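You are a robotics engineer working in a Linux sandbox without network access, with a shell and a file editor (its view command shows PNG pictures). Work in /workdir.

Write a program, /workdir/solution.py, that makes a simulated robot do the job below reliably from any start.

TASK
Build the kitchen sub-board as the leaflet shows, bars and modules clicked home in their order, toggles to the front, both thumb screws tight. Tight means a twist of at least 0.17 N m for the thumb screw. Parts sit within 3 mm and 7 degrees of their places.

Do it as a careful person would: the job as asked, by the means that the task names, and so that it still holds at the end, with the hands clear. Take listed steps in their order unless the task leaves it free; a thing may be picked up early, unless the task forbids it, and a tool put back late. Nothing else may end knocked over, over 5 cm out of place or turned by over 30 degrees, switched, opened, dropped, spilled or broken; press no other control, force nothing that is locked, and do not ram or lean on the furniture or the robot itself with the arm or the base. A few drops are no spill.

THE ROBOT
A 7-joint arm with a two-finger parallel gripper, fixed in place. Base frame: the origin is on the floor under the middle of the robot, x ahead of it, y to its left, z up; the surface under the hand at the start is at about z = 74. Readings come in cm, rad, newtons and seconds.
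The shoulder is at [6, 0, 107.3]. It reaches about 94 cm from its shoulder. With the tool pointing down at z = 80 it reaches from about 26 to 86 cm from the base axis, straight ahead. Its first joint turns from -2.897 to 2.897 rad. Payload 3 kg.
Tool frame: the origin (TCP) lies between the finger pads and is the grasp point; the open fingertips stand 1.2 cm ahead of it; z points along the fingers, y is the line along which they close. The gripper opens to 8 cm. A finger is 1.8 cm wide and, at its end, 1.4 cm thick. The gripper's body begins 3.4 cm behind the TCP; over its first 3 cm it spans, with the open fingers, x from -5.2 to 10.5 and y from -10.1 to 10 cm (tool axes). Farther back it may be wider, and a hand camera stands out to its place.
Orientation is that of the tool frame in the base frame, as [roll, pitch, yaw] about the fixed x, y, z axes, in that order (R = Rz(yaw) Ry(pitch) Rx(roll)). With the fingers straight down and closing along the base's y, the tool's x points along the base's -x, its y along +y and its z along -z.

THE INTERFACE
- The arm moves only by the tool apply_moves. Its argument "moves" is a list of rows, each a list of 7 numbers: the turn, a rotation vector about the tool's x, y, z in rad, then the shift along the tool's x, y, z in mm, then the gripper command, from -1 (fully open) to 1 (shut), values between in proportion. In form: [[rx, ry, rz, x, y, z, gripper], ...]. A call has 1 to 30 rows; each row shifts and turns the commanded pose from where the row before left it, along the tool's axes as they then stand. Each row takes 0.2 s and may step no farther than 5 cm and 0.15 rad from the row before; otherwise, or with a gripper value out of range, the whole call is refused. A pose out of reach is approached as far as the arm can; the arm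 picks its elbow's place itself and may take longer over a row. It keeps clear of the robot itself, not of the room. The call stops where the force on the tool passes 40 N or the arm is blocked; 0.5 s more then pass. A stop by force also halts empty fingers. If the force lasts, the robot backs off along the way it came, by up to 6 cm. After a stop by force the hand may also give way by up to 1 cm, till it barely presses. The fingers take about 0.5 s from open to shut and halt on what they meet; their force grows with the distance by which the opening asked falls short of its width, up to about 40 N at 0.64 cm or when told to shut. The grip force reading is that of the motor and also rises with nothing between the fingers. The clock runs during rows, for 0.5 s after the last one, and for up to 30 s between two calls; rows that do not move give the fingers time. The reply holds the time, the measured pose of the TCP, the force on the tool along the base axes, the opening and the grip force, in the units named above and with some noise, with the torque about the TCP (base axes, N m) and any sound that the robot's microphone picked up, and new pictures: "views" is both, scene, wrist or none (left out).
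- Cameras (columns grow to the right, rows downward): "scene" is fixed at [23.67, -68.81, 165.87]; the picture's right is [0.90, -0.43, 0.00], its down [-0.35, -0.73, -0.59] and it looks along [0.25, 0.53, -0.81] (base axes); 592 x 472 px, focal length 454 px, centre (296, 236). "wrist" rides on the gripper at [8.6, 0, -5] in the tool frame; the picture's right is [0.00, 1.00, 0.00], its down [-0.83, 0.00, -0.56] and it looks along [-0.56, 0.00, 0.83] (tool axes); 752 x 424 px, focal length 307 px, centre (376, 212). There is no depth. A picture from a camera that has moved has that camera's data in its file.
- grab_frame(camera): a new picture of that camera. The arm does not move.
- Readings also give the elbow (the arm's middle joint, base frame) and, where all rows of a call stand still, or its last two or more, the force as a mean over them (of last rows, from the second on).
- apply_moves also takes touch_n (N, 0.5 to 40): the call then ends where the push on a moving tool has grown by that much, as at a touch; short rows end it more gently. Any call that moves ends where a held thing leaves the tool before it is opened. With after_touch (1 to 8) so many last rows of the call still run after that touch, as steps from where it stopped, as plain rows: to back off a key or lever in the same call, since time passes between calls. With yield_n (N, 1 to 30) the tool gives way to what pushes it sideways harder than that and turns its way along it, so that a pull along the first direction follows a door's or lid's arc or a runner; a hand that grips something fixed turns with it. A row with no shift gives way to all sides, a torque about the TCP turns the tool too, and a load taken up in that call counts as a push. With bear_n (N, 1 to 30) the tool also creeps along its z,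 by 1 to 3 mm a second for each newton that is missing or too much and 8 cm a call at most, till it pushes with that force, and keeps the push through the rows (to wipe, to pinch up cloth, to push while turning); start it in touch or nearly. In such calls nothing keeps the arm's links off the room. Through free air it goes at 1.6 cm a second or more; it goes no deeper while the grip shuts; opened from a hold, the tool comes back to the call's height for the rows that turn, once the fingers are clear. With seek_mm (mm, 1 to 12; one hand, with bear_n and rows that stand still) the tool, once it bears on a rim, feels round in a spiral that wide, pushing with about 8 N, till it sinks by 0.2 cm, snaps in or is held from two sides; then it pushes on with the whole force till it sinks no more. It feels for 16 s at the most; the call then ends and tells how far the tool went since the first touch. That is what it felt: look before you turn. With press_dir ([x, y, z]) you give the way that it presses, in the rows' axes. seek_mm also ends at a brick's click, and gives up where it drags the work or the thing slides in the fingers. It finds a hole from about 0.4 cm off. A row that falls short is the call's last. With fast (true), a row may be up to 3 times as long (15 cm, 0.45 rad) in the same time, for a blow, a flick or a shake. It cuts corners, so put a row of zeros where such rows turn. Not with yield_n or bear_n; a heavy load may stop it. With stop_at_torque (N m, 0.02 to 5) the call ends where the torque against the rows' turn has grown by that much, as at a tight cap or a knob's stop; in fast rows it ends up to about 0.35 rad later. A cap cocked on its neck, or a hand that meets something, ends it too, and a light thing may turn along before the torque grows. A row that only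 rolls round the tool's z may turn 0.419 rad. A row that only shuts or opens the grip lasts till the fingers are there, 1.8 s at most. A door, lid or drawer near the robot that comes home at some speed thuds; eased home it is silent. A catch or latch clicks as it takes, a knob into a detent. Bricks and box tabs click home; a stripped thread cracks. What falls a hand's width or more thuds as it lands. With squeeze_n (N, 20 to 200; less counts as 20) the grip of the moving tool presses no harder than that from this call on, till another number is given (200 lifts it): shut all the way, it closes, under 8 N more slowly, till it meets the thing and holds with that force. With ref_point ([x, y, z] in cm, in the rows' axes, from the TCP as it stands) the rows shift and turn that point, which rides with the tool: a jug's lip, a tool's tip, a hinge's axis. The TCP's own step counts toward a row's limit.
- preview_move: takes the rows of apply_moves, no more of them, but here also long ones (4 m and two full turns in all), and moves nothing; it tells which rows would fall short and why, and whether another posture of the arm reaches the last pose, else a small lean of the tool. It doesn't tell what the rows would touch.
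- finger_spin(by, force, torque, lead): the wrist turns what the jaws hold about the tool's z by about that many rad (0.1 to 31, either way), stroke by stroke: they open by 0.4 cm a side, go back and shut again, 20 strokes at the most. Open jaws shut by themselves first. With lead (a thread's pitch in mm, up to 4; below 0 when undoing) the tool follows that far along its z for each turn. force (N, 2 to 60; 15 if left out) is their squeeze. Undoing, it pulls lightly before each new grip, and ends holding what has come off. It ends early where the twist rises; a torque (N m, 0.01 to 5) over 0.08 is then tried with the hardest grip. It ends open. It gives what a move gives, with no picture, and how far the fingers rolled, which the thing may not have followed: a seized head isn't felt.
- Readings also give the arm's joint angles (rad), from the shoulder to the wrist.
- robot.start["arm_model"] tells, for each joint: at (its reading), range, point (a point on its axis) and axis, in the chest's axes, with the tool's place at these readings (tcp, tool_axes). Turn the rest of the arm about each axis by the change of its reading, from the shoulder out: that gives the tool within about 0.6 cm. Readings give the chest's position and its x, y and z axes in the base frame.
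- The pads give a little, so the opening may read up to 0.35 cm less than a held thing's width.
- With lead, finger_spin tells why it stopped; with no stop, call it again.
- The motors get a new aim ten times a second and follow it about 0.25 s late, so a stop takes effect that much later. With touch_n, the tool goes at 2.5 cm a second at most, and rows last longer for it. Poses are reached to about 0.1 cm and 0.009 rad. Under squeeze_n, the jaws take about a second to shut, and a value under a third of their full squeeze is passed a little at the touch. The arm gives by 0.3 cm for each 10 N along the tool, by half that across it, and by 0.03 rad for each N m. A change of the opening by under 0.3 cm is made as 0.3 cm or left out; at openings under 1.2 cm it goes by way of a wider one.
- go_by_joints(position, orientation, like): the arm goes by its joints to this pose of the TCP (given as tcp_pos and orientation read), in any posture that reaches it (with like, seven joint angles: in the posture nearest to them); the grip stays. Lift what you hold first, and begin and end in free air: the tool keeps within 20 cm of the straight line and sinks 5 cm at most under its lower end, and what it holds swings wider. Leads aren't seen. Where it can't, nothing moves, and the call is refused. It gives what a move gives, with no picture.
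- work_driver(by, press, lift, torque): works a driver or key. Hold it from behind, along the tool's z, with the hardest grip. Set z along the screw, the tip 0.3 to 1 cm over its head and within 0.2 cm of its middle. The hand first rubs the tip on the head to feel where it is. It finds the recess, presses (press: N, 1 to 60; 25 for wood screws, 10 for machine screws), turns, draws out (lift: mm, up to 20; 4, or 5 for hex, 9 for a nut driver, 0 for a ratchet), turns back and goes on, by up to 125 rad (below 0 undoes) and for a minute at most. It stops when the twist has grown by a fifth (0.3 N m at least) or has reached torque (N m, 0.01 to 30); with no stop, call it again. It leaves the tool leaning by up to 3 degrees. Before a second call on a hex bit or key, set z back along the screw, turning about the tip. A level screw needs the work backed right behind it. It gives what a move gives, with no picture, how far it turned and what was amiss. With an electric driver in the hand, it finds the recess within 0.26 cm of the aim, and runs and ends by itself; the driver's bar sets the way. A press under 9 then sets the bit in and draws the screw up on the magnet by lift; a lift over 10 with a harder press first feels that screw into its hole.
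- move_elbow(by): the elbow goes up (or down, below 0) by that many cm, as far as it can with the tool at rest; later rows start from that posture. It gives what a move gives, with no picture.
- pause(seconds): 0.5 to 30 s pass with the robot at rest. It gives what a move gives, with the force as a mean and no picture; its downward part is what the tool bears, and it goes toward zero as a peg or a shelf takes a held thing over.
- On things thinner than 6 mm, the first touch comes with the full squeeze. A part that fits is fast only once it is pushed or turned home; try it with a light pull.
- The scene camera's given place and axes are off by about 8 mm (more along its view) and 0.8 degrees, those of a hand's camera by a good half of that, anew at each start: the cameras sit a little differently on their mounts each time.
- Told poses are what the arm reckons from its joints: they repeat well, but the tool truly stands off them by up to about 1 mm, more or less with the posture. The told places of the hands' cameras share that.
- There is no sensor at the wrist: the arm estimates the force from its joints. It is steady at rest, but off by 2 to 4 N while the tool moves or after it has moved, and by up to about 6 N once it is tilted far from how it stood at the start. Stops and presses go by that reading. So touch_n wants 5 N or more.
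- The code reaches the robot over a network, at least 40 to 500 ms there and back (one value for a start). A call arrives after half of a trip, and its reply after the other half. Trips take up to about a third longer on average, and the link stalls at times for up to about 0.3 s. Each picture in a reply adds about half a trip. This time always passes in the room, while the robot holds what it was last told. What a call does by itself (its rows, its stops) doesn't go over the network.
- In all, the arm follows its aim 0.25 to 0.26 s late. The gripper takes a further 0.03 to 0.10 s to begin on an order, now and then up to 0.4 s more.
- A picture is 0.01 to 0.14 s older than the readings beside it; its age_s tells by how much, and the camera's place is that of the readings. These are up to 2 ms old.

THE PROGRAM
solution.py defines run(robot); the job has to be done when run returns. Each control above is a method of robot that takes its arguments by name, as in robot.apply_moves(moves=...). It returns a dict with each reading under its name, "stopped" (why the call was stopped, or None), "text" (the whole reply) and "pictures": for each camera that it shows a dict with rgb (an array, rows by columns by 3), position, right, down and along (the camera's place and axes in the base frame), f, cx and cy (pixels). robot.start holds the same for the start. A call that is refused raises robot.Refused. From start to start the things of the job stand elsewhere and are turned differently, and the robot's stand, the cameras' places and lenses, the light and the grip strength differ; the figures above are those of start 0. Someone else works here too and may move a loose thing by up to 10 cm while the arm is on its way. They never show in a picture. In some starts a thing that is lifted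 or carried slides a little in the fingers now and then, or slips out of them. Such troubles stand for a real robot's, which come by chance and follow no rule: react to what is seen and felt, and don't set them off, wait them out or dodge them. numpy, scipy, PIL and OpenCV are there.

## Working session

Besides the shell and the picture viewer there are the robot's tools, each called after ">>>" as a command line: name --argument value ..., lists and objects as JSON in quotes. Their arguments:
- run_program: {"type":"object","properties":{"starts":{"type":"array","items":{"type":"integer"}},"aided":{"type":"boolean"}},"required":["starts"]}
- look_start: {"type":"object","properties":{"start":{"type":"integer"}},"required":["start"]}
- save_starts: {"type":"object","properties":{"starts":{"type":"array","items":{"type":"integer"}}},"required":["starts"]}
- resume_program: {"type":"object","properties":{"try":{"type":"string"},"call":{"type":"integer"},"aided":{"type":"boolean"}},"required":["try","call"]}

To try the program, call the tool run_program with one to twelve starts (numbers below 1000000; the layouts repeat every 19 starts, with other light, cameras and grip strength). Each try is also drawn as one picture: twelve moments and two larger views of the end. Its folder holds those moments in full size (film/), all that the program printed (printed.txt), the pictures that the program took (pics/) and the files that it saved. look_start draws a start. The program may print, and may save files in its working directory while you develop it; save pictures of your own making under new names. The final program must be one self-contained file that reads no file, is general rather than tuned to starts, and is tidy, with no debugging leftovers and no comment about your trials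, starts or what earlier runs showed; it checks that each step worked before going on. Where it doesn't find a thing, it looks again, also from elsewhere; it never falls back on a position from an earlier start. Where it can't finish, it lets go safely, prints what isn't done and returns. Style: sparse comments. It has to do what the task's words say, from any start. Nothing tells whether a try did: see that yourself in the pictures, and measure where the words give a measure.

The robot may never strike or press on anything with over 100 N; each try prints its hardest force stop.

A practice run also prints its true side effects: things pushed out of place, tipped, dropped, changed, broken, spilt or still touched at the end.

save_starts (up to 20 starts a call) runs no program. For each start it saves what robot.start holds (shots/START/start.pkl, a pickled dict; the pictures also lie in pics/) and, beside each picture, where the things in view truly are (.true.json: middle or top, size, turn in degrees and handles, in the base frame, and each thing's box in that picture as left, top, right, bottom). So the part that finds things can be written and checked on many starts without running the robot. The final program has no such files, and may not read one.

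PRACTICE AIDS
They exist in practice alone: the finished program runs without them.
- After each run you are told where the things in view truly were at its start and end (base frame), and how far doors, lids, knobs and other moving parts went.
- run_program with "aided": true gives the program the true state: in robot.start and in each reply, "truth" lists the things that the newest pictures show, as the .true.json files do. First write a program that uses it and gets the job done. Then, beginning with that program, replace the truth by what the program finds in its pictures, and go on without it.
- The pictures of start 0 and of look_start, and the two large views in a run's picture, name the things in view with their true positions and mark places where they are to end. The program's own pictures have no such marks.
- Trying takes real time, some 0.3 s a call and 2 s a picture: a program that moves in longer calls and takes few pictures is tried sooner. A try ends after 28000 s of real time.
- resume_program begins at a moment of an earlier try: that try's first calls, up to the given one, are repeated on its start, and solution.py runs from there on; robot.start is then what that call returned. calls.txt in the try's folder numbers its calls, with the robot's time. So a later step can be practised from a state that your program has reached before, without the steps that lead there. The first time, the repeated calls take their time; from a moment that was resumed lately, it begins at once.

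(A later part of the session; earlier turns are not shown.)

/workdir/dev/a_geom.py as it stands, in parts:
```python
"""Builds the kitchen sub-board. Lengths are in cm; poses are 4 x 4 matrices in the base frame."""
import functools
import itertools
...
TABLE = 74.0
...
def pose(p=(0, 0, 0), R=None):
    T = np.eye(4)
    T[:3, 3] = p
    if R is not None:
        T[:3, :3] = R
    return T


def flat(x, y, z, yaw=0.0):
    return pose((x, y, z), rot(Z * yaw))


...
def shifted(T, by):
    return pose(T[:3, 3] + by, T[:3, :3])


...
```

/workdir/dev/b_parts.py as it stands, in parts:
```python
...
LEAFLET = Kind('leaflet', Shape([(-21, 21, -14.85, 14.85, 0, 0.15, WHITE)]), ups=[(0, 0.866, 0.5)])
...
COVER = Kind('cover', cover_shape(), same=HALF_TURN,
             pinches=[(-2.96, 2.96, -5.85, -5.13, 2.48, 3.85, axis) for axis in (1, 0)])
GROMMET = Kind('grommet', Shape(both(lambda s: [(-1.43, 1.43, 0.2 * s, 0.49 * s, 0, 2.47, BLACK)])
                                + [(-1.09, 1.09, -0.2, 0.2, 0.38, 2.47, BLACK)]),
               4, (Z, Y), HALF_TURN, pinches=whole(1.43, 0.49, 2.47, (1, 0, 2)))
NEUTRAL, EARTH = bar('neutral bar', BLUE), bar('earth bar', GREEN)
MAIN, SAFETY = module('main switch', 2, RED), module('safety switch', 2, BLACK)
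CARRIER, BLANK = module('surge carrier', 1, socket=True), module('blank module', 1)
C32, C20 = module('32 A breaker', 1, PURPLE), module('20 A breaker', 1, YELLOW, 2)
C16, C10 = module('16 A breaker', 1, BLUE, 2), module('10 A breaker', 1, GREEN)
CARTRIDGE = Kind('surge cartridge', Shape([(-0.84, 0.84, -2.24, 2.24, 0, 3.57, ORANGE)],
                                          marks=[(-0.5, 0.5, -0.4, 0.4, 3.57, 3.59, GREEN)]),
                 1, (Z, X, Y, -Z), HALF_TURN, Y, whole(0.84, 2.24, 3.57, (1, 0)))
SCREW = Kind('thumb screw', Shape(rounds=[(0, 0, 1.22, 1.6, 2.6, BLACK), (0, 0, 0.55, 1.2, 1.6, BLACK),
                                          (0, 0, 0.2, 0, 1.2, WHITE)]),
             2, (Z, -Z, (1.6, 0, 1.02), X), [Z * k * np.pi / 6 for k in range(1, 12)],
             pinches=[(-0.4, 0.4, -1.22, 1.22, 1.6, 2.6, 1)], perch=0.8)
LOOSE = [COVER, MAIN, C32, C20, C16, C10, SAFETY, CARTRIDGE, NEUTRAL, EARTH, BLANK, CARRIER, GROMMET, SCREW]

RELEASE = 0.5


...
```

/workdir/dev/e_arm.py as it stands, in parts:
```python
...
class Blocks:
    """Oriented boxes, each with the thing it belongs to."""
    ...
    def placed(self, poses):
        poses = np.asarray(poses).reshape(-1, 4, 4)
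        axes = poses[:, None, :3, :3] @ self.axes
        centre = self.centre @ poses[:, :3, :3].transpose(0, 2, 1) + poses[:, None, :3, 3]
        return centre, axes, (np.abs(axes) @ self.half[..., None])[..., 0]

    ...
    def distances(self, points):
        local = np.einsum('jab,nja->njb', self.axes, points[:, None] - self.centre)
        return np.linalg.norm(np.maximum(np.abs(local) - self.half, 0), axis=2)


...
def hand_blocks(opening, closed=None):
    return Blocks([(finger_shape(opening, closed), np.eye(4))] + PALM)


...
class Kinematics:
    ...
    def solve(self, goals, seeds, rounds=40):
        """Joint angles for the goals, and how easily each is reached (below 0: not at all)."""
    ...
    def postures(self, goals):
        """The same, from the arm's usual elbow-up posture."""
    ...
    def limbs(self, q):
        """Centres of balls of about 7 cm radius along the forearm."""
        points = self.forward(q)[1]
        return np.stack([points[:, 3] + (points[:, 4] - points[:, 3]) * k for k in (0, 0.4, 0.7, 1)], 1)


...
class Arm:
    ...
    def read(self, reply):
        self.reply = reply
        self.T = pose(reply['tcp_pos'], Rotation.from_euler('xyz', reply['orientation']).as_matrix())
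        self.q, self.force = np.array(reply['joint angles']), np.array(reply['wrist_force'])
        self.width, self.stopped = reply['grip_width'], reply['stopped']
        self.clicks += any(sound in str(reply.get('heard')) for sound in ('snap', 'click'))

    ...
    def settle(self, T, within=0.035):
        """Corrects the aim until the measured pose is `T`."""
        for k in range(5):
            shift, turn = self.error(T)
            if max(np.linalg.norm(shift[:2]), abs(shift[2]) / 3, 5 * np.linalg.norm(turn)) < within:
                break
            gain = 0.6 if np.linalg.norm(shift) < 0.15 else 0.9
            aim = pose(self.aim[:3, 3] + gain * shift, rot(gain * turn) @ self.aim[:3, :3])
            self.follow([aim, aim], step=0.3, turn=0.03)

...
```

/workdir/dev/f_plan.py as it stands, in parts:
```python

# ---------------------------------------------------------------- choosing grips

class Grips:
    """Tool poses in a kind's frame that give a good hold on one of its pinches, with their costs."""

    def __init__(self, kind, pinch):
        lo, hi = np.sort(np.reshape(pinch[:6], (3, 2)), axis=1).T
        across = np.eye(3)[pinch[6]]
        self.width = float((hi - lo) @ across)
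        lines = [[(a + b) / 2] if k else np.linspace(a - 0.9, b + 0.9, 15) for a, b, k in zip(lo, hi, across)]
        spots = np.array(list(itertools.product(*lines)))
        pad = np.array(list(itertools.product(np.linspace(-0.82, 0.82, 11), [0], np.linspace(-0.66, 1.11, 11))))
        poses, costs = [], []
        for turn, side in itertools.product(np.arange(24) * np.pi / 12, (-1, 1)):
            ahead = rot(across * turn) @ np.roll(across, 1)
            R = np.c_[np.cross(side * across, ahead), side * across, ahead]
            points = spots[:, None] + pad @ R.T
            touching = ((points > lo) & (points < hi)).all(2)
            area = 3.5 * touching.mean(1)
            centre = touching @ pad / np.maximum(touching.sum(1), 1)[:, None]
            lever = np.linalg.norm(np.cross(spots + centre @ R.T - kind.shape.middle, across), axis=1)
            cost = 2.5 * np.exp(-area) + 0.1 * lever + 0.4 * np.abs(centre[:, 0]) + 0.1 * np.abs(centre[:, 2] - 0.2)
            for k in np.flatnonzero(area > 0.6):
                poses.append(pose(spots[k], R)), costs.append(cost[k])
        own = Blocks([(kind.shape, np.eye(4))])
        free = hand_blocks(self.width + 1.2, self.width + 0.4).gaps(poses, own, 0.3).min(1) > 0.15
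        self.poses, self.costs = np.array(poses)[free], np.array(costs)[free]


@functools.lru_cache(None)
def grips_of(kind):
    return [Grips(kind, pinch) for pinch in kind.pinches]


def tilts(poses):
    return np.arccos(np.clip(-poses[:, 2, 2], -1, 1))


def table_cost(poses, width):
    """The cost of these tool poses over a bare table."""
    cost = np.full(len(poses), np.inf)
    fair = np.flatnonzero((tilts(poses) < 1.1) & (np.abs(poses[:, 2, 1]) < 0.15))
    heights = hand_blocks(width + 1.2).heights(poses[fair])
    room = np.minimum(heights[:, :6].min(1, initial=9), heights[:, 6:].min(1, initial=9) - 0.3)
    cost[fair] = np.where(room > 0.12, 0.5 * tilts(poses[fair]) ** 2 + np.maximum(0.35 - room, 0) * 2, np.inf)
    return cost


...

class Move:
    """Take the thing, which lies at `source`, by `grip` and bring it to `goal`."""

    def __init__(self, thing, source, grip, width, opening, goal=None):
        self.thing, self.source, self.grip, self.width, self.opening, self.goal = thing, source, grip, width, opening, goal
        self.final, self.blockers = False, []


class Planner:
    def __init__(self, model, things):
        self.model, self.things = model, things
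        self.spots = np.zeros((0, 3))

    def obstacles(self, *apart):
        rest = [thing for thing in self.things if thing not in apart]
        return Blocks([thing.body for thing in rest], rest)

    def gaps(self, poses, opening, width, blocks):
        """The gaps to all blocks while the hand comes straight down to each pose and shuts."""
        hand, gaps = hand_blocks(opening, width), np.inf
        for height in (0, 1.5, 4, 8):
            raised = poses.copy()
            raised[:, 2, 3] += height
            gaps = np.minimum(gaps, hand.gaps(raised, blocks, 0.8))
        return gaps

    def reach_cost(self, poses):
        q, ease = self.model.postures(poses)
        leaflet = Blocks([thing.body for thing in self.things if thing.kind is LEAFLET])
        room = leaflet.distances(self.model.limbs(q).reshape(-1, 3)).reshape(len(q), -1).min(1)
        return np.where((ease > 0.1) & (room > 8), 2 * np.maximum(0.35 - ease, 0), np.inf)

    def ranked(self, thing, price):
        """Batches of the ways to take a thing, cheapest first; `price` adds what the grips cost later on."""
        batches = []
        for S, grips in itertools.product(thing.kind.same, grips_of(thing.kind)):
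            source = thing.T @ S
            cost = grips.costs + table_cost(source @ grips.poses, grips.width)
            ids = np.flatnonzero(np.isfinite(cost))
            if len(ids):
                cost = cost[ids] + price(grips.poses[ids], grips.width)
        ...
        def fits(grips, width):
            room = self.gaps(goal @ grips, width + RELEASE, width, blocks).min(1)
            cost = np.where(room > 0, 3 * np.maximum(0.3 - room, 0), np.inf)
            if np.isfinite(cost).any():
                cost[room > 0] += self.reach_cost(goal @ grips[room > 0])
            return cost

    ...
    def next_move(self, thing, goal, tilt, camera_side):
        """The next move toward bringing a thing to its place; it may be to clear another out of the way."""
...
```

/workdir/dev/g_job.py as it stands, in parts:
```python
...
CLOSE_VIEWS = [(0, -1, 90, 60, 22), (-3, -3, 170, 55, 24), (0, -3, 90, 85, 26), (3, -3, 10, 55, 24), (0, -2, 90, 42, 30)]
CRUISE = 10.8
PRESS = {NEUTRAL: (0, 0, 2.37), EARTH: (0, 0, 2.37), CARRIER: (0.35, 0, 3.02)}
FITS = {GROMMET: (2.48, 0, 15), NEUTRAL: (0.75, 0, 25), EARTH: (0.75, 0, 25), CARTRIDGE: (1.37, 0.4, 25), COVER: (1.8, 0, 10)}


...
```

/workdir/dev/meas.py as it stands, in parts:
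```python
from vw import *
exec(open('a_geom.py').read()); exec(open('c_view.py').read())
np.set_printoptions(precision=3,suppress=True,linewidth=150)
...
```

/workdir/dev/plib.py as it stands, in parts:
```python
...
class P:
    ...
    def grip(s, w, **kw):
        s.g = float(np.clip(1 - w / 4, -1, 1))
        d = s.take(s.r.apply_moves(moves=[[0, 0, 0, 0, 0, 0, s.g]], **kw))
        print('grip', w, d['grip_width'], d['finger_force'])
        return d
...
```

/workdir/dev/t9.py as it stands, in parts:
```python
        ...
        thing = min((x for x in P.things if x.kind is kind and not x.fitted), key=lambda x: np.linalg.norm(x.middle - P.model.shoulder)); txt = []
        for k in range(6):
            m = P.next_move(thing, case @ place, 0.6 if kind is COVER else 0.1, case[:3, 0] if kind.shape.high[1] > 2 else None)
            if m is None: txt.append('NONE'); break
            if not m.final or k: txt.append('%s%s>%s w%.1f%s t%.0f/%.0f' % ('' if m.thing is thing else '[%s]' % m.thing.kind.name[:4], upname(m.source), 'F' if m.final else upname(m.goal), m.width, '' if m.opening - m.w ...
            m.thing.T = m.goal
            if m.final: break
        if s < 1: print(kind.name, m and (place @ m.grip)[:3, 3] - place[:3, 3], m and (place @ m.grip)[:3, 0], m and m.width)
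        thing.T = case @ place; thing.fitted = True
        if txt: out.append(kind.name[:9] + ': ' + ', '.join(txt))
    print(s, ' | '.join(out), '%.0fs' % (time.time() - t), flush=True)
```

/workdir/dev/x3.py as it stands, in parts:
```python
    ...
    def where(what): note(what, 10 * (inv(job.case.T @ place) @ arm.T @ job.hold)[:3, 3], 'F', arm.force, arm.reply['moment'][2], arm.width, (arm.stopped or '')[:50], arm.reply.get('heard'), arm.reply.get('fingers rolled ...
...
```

>>> resume_program --try "020_start20" --call 71 --aided true

```text
start 20: the program ran to its end; ended at 427 s after 21 calls; force stops 2, the hardest at 40 N; side effects: none; picture: runs/021_start20/film.png
truly, at the start (base frame, cm): cable grommet middle [34.0, 24.3, 75.2], turned -37.0 degrees; cable grommet middle [47.7, 6.6, 75.2], turned 110.0 degrees; cable grommet middle [29.5, 27.2, 75.2], turned -1.0 degrees; cable grommet middle [61.0, -0.3, 75.2], turned -163.0 degrees; board cover middle [76.4, 17.0, 75.9], turned 50.0 degrees; ten amp breaker middle [38.0, 63.7, 77.7], turned -76.0 degrees; twenty amp breaker middle [26.3, 62.3, 77.7], turned -53.0 degrees; sixteen amp breaker middle [35.0, 68.9, 77.7], turned -52.0 degrees; thirty-two amp breaker middle [28.6, 75.9, 77.7], turned -64.0 degrees; blank module middle [18.1, 75.7, 77.3], turned -68.0 degrees; sixteen amp breaker middle [12.3, 80.0, 77.7], turned -37.0 degrees; twenty amp breaker middle [17.2, 47.0, 77.7], turned -40.0 degrees; main switch module middle [17.0, 54.1, 77.7], turned -44.0 degrees; safety switch module middle [13.8, 61.7, 75.8], turned -41.0 degrees; surge arrester carrier middle [-3.4, 64.3, 74.9], turned 124.0 degrees; surge cartridge middle [27.8, 34.3, 74.9], turned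 45.0 degrees
truly, at the end (base frame, cm): cable grommet middle [34.0, 24.3, 75.2], turned -37.0 degrees; cable grommet middle [47.7, 6.6, 75.2], turned 110.0 degrees; cable grommet middle [29.5, 27.2, 75.2], turned -1.0 degrees; cable grommet middle [61.0, -0.3, 75.2], turned -163.0 degrees; board cover middle [41.5, 41.4, 80.1], turned 135.0 degrees; ten amp breaker middle [38.0, 63.7, 77.7], turned -76.0 degrees; twenty amp breaker middle [26.3, 62.3, 77.7], turned -53.0 degrees; sixteen amp breaker middle [35.0, 68.9, 77.7], turned -52.0 degrees; thirty-two amp breaker middle [28.6, 75.9, 77.7], turned -64.0 degrees; twenty amp breaker middle [17.2, 47.0, 77.7], turned -40.0 degrees; surge arrester carrier middle [-3.4, 64.3, 74.9], turned 124.0 degrees; surge cartridge middle [27.8, 34.3, 74.9], turned 45.0 degrees; neutral bar middle [57.0, 20.9, 75.2], turned -28.0 degrees; earth bar middle [41.3, 17.8, 75.2], turned -15.0 degrees; thumb screw middle [3.0, 54.5, 76.1], turned -140.0 degrees; thumb screw middle [28.5, 45.5, 80.8], turned 117.0 degrees
72 touch [ 0.02 -0.2   8.64] F [ 0.7  1.8 -0.9] -0.09 2.38 stopped in row 8: the force on the tool changed by None None
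73 seek [-0.41 -0.2   5.03] F [0.  0.5 0. ] 0.00 2.38 stopped in row 2: it sank and bears again, or is h None None
[]
75 spin [ 0.58 -0.39  2.23] F [-1.4  0.6 -0.8] 0.04 3.81  None 19.37
76 spin [ 0.6  -0.56  0.14] F [ 0.1 -0.2 -1.6] -0.06 3.81  None 15.71
77 spin [-0.48 -0.07 -0.57] F [0.  1.  0.1] -0.03 3.81 the twist at the wrist rose to the torque asked fo None 3.21
[]
79 0.20 [-0.36 -0.   -0.57] F [-0.2  0.8  0.4] 0.03 3.77 the twist at the wrist rose to the torque asked fo None 0.04
[]
81 0.25 [-0.41 -0.01 -0.57] F [-0.1 -0.3  0.3] 0.06 3.77 the twist at the wrist rose to the torque asked fo None 0.04
[]
83 0.30 [-0.49  0.23 -0.57] F [ 0.1  0.8 -0.5] -0.02 3.77 the twist at the wrist rose to the torque asked fo None 0.02
[]
85 0.40 [-0.56  0.74 -0.47] F [-0.4 -0.5 -0.6] 0.03 3.77 the twist at the wrist rose to the torque asked fo None 0.30
[]
87 0.50 [ 1.34  0.54 -0.16] F [-0.1 -2.3 -0.7] 0.00 2.38 the force on the tool passed its limit at 40 N (th None 1.40
[]
89 0.70 [-0.01 -0.42 -0.27] F [-0.3 -1.9 -0.7] -0.06 3.20 the force on the tool passed its limit at 40 N (th None 1.05
[]
91 1.00 [1.   0.14 0.33] F [-0.9 -1.1  1.7] -0.03 3.77  None 2.01
[]
92 real 114s
```

```bash
cd /workdir/dev
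python - <<'E'
s=open('f_plan.py').read()
a=s.index("class Move:")
head=s[:a]
head=head.replace("np.linspace(a - 0.9, b + 0.9, 15)","np.linspace(a - 0.9, b + 0.9, 15 if b - a > 1.5 else 21)")
head=head.replace("area > 0.6)","area > (0.6 if kind.shape.radius > 2.5 else 0.3))")
head=head.replace("(np.abs(poses[:, 2, 1]) < 0.15))","(np.abs(poses[:, 2, 1]) < 0.72))")
head=head.replace("    cost[fair] = np.where(room > 0.12, 0.5 * tilts(poses[fair]) ** 2 + np.maximum(0.35 - room, 0) * 2, np.inf)",
"    lean = 0.5 * tilts(poses[fair]) ** 2 + 2 * np.abs(poses[fair, 2, 1])\n    cost[fair] = np.where(room > 0.12, lean + np.maximum(0.35 - room, 0) * 2, np.inf)")
a=head.index("@functools.lru_cache(None)\ndef regrips")
head=head[:a]+'''class Rest:
    """A way to rest on the table: how often a thing must then be set down anew until it stands upright,
    and a few grips (tool poses and widths) that lead on."""

    def __init__(self, T):
        self.T, self.steps, self.onward = shifted(T, Z * TABLE), 0 if T[2, 2] > 0.99 else 9, []


@functools.lru_cache(None)
def rests_of(kind):
    rests = [Rest(T) for T in kind.rests()]
    ways = list(itertools.product(kind.same, grips_of(kind)))
    costs = {rest: [table_cost(rest.T @ S @ g.poses, g.width) for S, g in ways] for rest in rests}
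    for steps in range(3):
        goals = [rest for rest in rests if rest.steps == steps]
        for rest in (rest for rest in rests if goals and rest.steps == 9):
            options = {}
            for k, (S, g) in enumerate(ways):
                cost = g.costs + costs[rest][k] + np.min([costs[goal][k % len(kind.pinches)] for goal in goals], 0)
                for j in np.argsort(-cost)[np.isinf(cost).sum():]:
                    T = rest.T @ S @ g.poses[j]
                    key = tuple(np.round(T[:3, :3].ravel(), 1))
                    if cost[j] < options.get(key, (np.inf,))[0]:
                        options[key] = cost[j], shifted(T, -Z * TABLE), g.width
            rest.onward = [option[1:] for option in sorted(options.values(), key=lambda o: o[0])[:4]]
            rest.steps = steps + 1 if options else 9
    # A screw stands only in a hole.
    return [rest for rest in rests if rest.steps < 9 and not (kind is SCREW and rest.steps == 0)]


'''
body='''class Move:
    """Take the thing, which lies at `source`, by the tool pose `grip` in its frame."""

    def __init__(self, thing, source, grip, width, opening):
        self.thing, self.source, self.grip, self.width, self.opening = thing, source, grip, width, opening
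        self.final, self.blockers, self.shun = False, [], None


class Planner:
    def __init__(self, model, things):
        self.model, self.things = model, things
        self.spots = np.zeros((0, 3))

    def obstacles(self, *apart):
        rest = [thing for thing in self.things if thing not in apart]
        return Blocks([thing.body for thing in rest], rest)

    def gaps(self, poses, opening, width, blocks):
        """The gaps to all blocks while the hand comes straight down to each pose and shuts."""
        hand, gaps = hand_blocks(opening, width), np.inf
        for height in (0, 1.5, 4, 8):
            gaps = np.minimum(gaps, hand.gaps(poses + height * LIFT, blocks, 0.8))
        return gaps

    def passes(self, poses, opening, body):
        """Whether the open hand can go straight up from each pose without brushing what it held."""
        hand, own = hand_blocks(opening), Blocks([body])
        return np.all([hand.gaps(poses + height * LIFT, own, 0.3).min(1) > 0.12 for height in (0.8, 2, 4)], 0)

    def reach_cost(self, poses):
        q, ease = self.model.postures(poses)
        leaflet = Blocks([thing.body for thing in self.things if thing.kind is LEAFLET])
        room = leaflet.distances(self.model.limbs(q).reshape(-1, 3)).reshape(len(q), -1).min(1)
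        cost = np.where((ease > 0.08) & (room > 8), 2 * np.maximum(0.35 - ease, 0), np.inf)
        fair = np.flatnonzero(np.isfinite(cost))
        if len(fair):
            cost[fair[self.model.solve(poses[fair] + CRUISE * LIFT, q[fair], 20)[1] < 0.04]] = np.inf
        return cost

    def ranked(self, thing, price):
        """Batches of the ways to take a thing, cheapest first; `price` adds what the grips cost later on."""
        batches = []
        for S, grips in itertools.product(thing.kind.same, grips_of(thing.kind)):
            source = thing.T @ S
            cost = grips.costs + table_cost(source @ grips.poses, grips.width)
            ids = np.flatnonzero(np.isfinite(cost))
            if len(ids):
                cost = cost[ids] + price(grips.poses[ids], grips.width)
                order = np.argsort(cost)[:np.isfinite(cost).sum()]
                batches += [(cost[k], source, grips.poses[ids[k]], grips.width)
                            for k in np.array_split(order, len(order) // 150 + 1) if len(k)]
        return sorted(batches, key=lambda batch: batch[0][0])

    def best(self, thing, price, fits=None, blocked=False):
        """The cheapest way to take a thing. With `blocked`, loose things may be in the way at a cost."""
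        blocks, least, best = self.obstacles(thing), np.inf, None
        loose = np.array([blocked and not o.fitted and o.kind in LOOSE[:-1] for o in blocks.owners])
        for cost, source, grips, width in self.ranked(thing, price):
            if cost[0] >= least:
                break
            if fits:
                cost = cost + fits(grips, width)
            for margin, extra in ((1.2, 0.0), (0.7, 0.6)):
                ids = np.flatnonzero(cost + extra < least)
                if not len(ids):
                    continue
                poses = source @ grips[ids]
                gaps = self.gaps(poses, width + margin, width, blocks)
                room = gaps[:, ~loose].min(1) * self.passes(poses, width + margin, thing.body)
                hits = [{blocks.owners[j] for j in np.flatnonzero(loose & (row < 0.3))} for row in gaps]
                total = np.where(room > 0.15, cost[ids] + extra + np.maximum(0.7 - room, 0) * 1.5, np.inf)
                total += [sum(2 + o.shape.radius / 4 for o in hit) for hit in hits]
                fair = np.flatnonzero(total < least)
                if len(fair):
                    total = total[fair] + self.reach_cost(poses[fair])
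                    if total.min() < least:
                        least, k = total.min(), fair[total.argmin()]
                        best = Move(thing, source, grips[ids[k]], width, width + margin)
                        best.blockers = sorted(hits[k], key=self.things.index)
        return best

    def fit_cost(self, thing, poses, width):
        """The cost of these tool poses for letting go of a thing at its place."""
        room = self.gaps(poses, width + RELEASE, width, self.obstacles(thing)).min(1)
        cost = np.where(room > 0, 3 * np.maximum(0.3 - room, 0), np.inf)
        if np.isfinite(cost).any():
            cost[room > 0] += self.reach_cost(poses[room > 0])
        return cost

    def direct(self, thing, goal):
        """A move that brings a thing to its place in one go, with the camera over the free end of the rail."""
        def price(grips, _):
            poses = goal @ grips
            side = 0.2 * (1 - poses[:, :3, 0] @ goal[:3, 0]) * (thing.shape.high[1] > 2)
            return np.where(tilts(poses) < FITS[thing.kind].lean, tilts(poses) + side, np.inf)

        move = self.best(thing, price, lambda grips, width: self.fit_cost(thing, goal @ grips, width))
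        if move:
            move.final = True
        return move

    def rest_costs(self, kind, grips, width):
        return np.array([table_cost(rest.T @ grips, width) + 4 * rest.steps for rest in rests_of(kind)])

    def free_spots(self, thing, shun):
        blocks = self.obstacles(thing)
        tops = blocks.centre[:, 2] + blocks.placed(np.eye(4))[2][0, :, 2] - TABLE
        spots, edge = self.spots[:, :2], self.spots[:, 2]
        points = np.c_[spots, np.full(len(spots), TABLE)]
        apart = np.minimum(blocks.distances(points + Z), blocks.distances(points + 3 * Z)) - thing.shape.radius
        crowd = (np.maximum(np.clip(2.5 * tops, 5, 13) - apart, 0)).max(1)
        radius = np.linalg.norm(spots - self.model.shoulder[:2], axis=1)
        cost = 0.4 * crowd + 0.1 * np.maximum(np.abs(radius - 56) - 10, 0) + 0.1 * np.maximum(14 - edge, 0)
        cost += 0.01 * np.linalg.norm(points - thing.middle, axis=1)
        if shun is not None:
            cost += 0.3 * np.maximum(22 - np.linalg.norm(points - shun, axis=1), 0)
        cost[(apart.min(1) < 1) | (edge < thing.shape.radius + 3)] = np.inf
        best = np.argsort(cost)[:min(40, np.isfinite(cost).sum())]
        return points[best], cost[best]

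    def resting_place(self, thing, grip, width, shun=None):
        """Where to set a thing down, as nearly upright as the grip allows and handy for the next grip."""
        points, spot_costs = self.free_spots(thing, shun)
        frames = np.array([flat(*point, turn) for point in points for turn in np.arange(16) * np.pi / 8])
        blocks, costs = self.obstacles(thing), self.rest_costs(thing.kind, grip[None], width)[:, 0]

        def hand_cost(poses, width):
            room = self.gaps(poses, width + 1.2, width, blocks).min(1)
            return np.where(room > 0.2, 3 * (0.8 - room) + self.reach_cost(poses), np.inf)

        for k in np.argsort(costs)[:np.isfinite(costs).sum() * (len(points) > 0)]:
            rest = rests_of(thing.kind)[k]
            goals = frames @ shifted(rest.T, -Z * TABLE)
            poses = goals @ grip
            outward = poses[:, :2, 3] - self.model.shoulder[:2]
            outward /= np.linalg.norm(outward, axis=1)[:, None]
            cost = np.repeat(spot_costs, 16) + hand_cost(poses, width)
            cost += ((0.3 * poses[:, :2, 0] - 0.5 * poses[:, :2, 2]) * outward).sum(1)
            fair = np.argsort(cost)[:min(200, np.isfinite(cost).sum())]
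            if len(fair):
                onward = np.min([hand_cost(frames[fair] @ T, w) for T, w in rest.onward] + [np.full(len(fair), 6)], 0)
                return goals[fair[(cost[fair] + onward).argmin()]]
        return None

    def aside(self, thing, shun=None):
        """A move that takes a thing to set it down elsewhere, or first whatever is in the way of that."""
        def price(grips, width):
            return self.rest_costs(thing.kind, grips, width).min(0)

        for _ in range(4):
            move = self.best(thing, price) or self.best(thing, price, blocked=True)
            if not move or not move.blockers:
                break
            shun, thing = thing.middle, move.blockers[0]
        if move and not move.blockers and self.resting_place(thing, move.grip, move.width, shun) is not None:
            move.shun = shun
            return move
        return None
'''
head=head.replace("# ---------------------------------------------------------------- choosing grips\n","# ---------------------------------------------------------------- choosing grips\n\nCRUISE, RELEASE = 10.8, 0.5\nLIFT = pose(Z) - np.eye(4)\n\n")
open('f_plan.py','w').write(head+body)
s=open('b_parts.py').read()
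s=s.replace("RELEASE = 0.5\n",'''# How a part goes in: the height at which it enters its guides, the height that shows it is in them, how far it keeps
# off its neighbour till then, the push (N), the most that the hand may lean, and where a fingertip can click it home.
Fit = collections.namedtuple('Fit', 'entry inside aside force lean spot')
FITS = {GROMMET: Fit(2.54, 1.6, 0, 15, 0.1, None), COVER: Fit(1.85, 1.2, 0, 8, 0.6, None),
        SCREW: Fit(1.2, 0.68, 0, 6, 1.06, None), CARRIER: Fit(0.98, 0.35, 0.4, 28, 0.1, (0.35, 0, 3.02)),
        CARTRIDGE: Fit(1.37, 0.35, 0.4, 28, 0.1, (0.35, 0, 3.57)),
        **dict.fromkeys((NEUTRAL, EARTH), Fit(0.75, 0.4, 0, 8, 0.1, (0, 0, 2.37))),
        **dict.fromkeys((MAIN, SAFETY, C32, C20, C16, C10, BLANK), Fit(0.98, 0.35, 0.4, 28, 0.1, (0.3, 0.9, 6.6)))}
''')
open('b_parts.py','w').write(s)
s=open('a_geom.py').read()
s=s.replace("import functools","import collections\nimport functools")
open('a_geom.py','w').write(s)
s=open('g_job.py').read()
import re
s=re.sub(r"CRUISE = 10.8\nPRESS = .*\nFITS = .*\n","",s)
open('g_job.py','w').write(s)
s=open('t9.py').read()
s=s.replace("m = P.next_move(thing, case @ place, 0.6 if kind is COVER else 0.1, case[:3, 0] if kind.shape.high[1] > 2 else None)","m = P.direct(thing, case @ place) or P.aside(thing)\n            if m: m.goal = case @ place if m.final else P.resting_place(m.thing, m.grip, m.width, m.shun)")
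s=s.replace("if not m.final or k:","if not m.final or kind in (SCREW, COVER) and tilts(np.array([m.goal @ m.grip]))[0] > 0.1:").replace("if s < 1:","if s < 0:").replace("for k in range(6)","for k in range(5)").replace("kind.name[:9]","kind.name[:2] + kind.name[-3:]").replace(" w%.1f%s t%.0f/%.0f'"," %.1f%s %.0f/%.0f'")
open('t9.py','w').write(s)
E
export OMP_NUM_THREADS=1 OPENBLAS_NUM_THREADS=1; python -c "
from ds import *
for k in (GROMMET,SCREW,NEUTRAL,BLANK,CARRIER,CARTRIDGE,MAIN,COVER): print(k.name,[(r.T[2,:3].round(1).tolist(),r.steps,len(r.onward)) for r in rests_of(k)])
"; (python t9.py 0 1 2 3 4 5 6 7 8 9 > /tmp/a.txt 2>&1 &) ; python t9.py 10 11 12 13 14 15 16 17 18 > /tmp/b.txt 2>&1; sleep 15; cat /tmp/a.txt /tmp/b.txt
```

```text
grommet [([0.0, 0.0, 1.0], 0, 0)]
thumb screw [([0.8, 0.0, 0.5], 1, 4), ([1.0, 0.0, 0.0], 1, 2)]
neutral bar [([0.0, 0.0, 1.0], 0, 0), ([0.0, 1.0, 0.0], 2, 4), ([1.0, 0.0, 0.0], 1, 3), ([0.0, 0.0, -1.0], 2, 4)]
blank module [([0.0, 0.0, 1.0], 0, 0), ([1.0, 0.0, 0.0], 1, 3), ([-1.0, 0.0, 0.0], 1, 3), ([0.0, 1.0, 0.0], 1, 4), ([-0.0, -1.0, 0.0], 1, 4), ([0.0, 0.0, -1.0], 2, 4)]
surge carrier [([0.0, 0.0, 1.0], 0, 0), ([1.0, 0.0, 0.0], 1, 2), ([-1.0, 0.0, 0.0], 1, 2), ([0.0, 1.0, 0.0], 1, 4), ([-0.0, -1.0, 0.0], 1, 4), ([0.0, 0.0, -1.0], 2, 4)]
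surge cartridge [([0.0, 0.0, 1.0], 0, 0), ([1.0, 0.0, 0.0], 1, 1), ([0.0, 1.0, 0.0], 1, 4), ([0.0, 0.0, -1.0], 2, 4)]
main switch [([0.0, 0.0, 1.0], 0, 0), ([1.0, 0.0, 0.0], 1, 4), ([-1.0, 0.0, 0.0], 1, 4), ([0.0, 1.0, 0.0], 1, 4), ([-0.0, -1.0, 0.0], 1, 4)]
cover [([0.0, 0.0, 1.0], 0, 0)]
0 nebar: -y>x 2.4 30/60, x>z 1.4 60/30 | eabar: -y>x 2.4 30/60, x>z 1.4 60/30 | suier: x>z 1.8 45/45 | sudge: x>x 4.5 0/0, x>z 4.5 30/60 | blule: x>z 4.5 45/45 11s
1 satch: x>z 4.5 30/60 | suier: x>z 1.8 30/60 | sudge: x>x 4.5 0/0, x>z 4.5 30/60 4s
2 suier: x>x 1.8 0/0, x>z 1.8 45/45 | sudge: x>x 4.5 0/0, x>z 4.5 30/60 5s
3 eabar: y>x 2.4 30/60, x>z 1.4 60/30 | satch: x>z 4.5 30/60 | suier: x>x 1.8 0/0, x>z 1.8 30/60 | sudge: x>x 4.5 0/0, x>z 4.5 30/60 | blule: NONE 5s
4 nebar: -y>x 2.4 30/60, x>z 1.4 60/30 | suier: x>x 1.8 0/0, x>z 1.8 45/45 | sudge: NONE | blule: z>z 1.7 15/15 4s
5 suier: x>z 1.8 30/60 | sudge: x>z 4.5 45/45 | 16ker: z>z 1.7 15/15 | blule: x>z 4.5 45/45 3s
6 suier: x>x 1.8 0/0, x>z 1.8 45/45 | sudge: -x>z 4.5 30/60 3s
7 nebar: -y>x 2.4 30/60, x>z 1.4 60/30 | suier: x>z 1.8 45/45 | sudge: x>x 4.5 15/15, x>z 4.5 30/60 | blule: x>z 4.5 30/60 4s
8 nebar: -y>x 2.4 30/60, x>z 1.4 60/30 | match: x>x 4.5 15/15, x>z 4.5 45/45 | suier: x>z 1.8 45/45 | sudge: x>x 4.5 15/15, x>z 4.5 30/60 6s
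9 eabar: -y>x 2.4 30/60, x>z 1.4 60/30 | suier: x>x 1.8 0/0, x>z 1.8 30/60 | sudge: -x>z 4.5 30/60 | 16ker: z>z 1.7 30/30 | blule: z>z 1.7 15/15 6s
10 suier: x>z 1.8 45/45 | sudge: x>x 4.5 15/15, x>z 4.5 30/60 | blule: x>x 4.5 30/30, x>z 4.5 45/45 8s
11 suier: x>z 1.8 30/60 | sudge: x>x 4.5 0/0, x>z 4.5 30/60 | 32ker: z>z 1.7 15/15 | 16ker: z>z 1.7 15/15 | blule: z>z 1.7 15/15 5s
12 nebar: y>x 2.4 30/60, x>z 1.4 60/30 | suier: x>x 1.8 30/30, x>z 1.8 30/60 | sudge: x>z 4.5 30/60 | 32ker: z>z 1.7 30/30 | 16ker: z>z 1.7 15/15 | 16ker: z>z 1.7 30/30 | blule: z>z 1.7 15/15 | cover: z>F 5.9 15/15 | threw: NONE 7s
13 grmet: z>z 2.9 30/30 | eabar: y>x 2.4 30/60, x>z 1.4 60/30 | suier: x>z 1.8 45/45 | sudge: x>x 4.5 0/0, x>z 4.5 30/60 | blule: x>z 4.5 45/45 6s
14 match: x>x 4.5 0/0, x>z 4.5 45/45 | suier: x>z 1.8 30/60 | sudge: -x>z 4.5 30/60 | 16ker: z>z 1.7 30/30 | blule: x>z 4.5 45/45 4s
15 suier: x>z 1.8 45/45 | sudge: x>x 4.5 0/0, x>z 4.5 30/60 | blule: x>x 4.5 0/0, x>z 4.5 30/60 | threw: NONE 5s
16 eabar: -y>x 2.4 30/60, x>z 1.4 60/30 | satch: x>z 4.5 30/60 | suier: [10 A]z>z 1.7 0/0, x>x 1.8 0/0, x>z 1.8 45/45 | sudge: x>x 4.5 0/0, x>z 4.5 30/60 | 32ker: z>z 1.7 15/15 7s
17 nebar: y>y 2.4 0/0, y>x 2.4 30/60, x>z 1.4 60/30 | suier: x>z 1.8 30/60 | sudge: x>x 4.5 0/0, x>z 4.5 30/60 5s
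18 suier: x>x 1.8 30/30, x>z 1.8 45/45 | sudge: -x>z 4.5 30/60 | blule: x>x 4.5 15/15, x>z 4.5 30/60 | threw: NONE 3s
```

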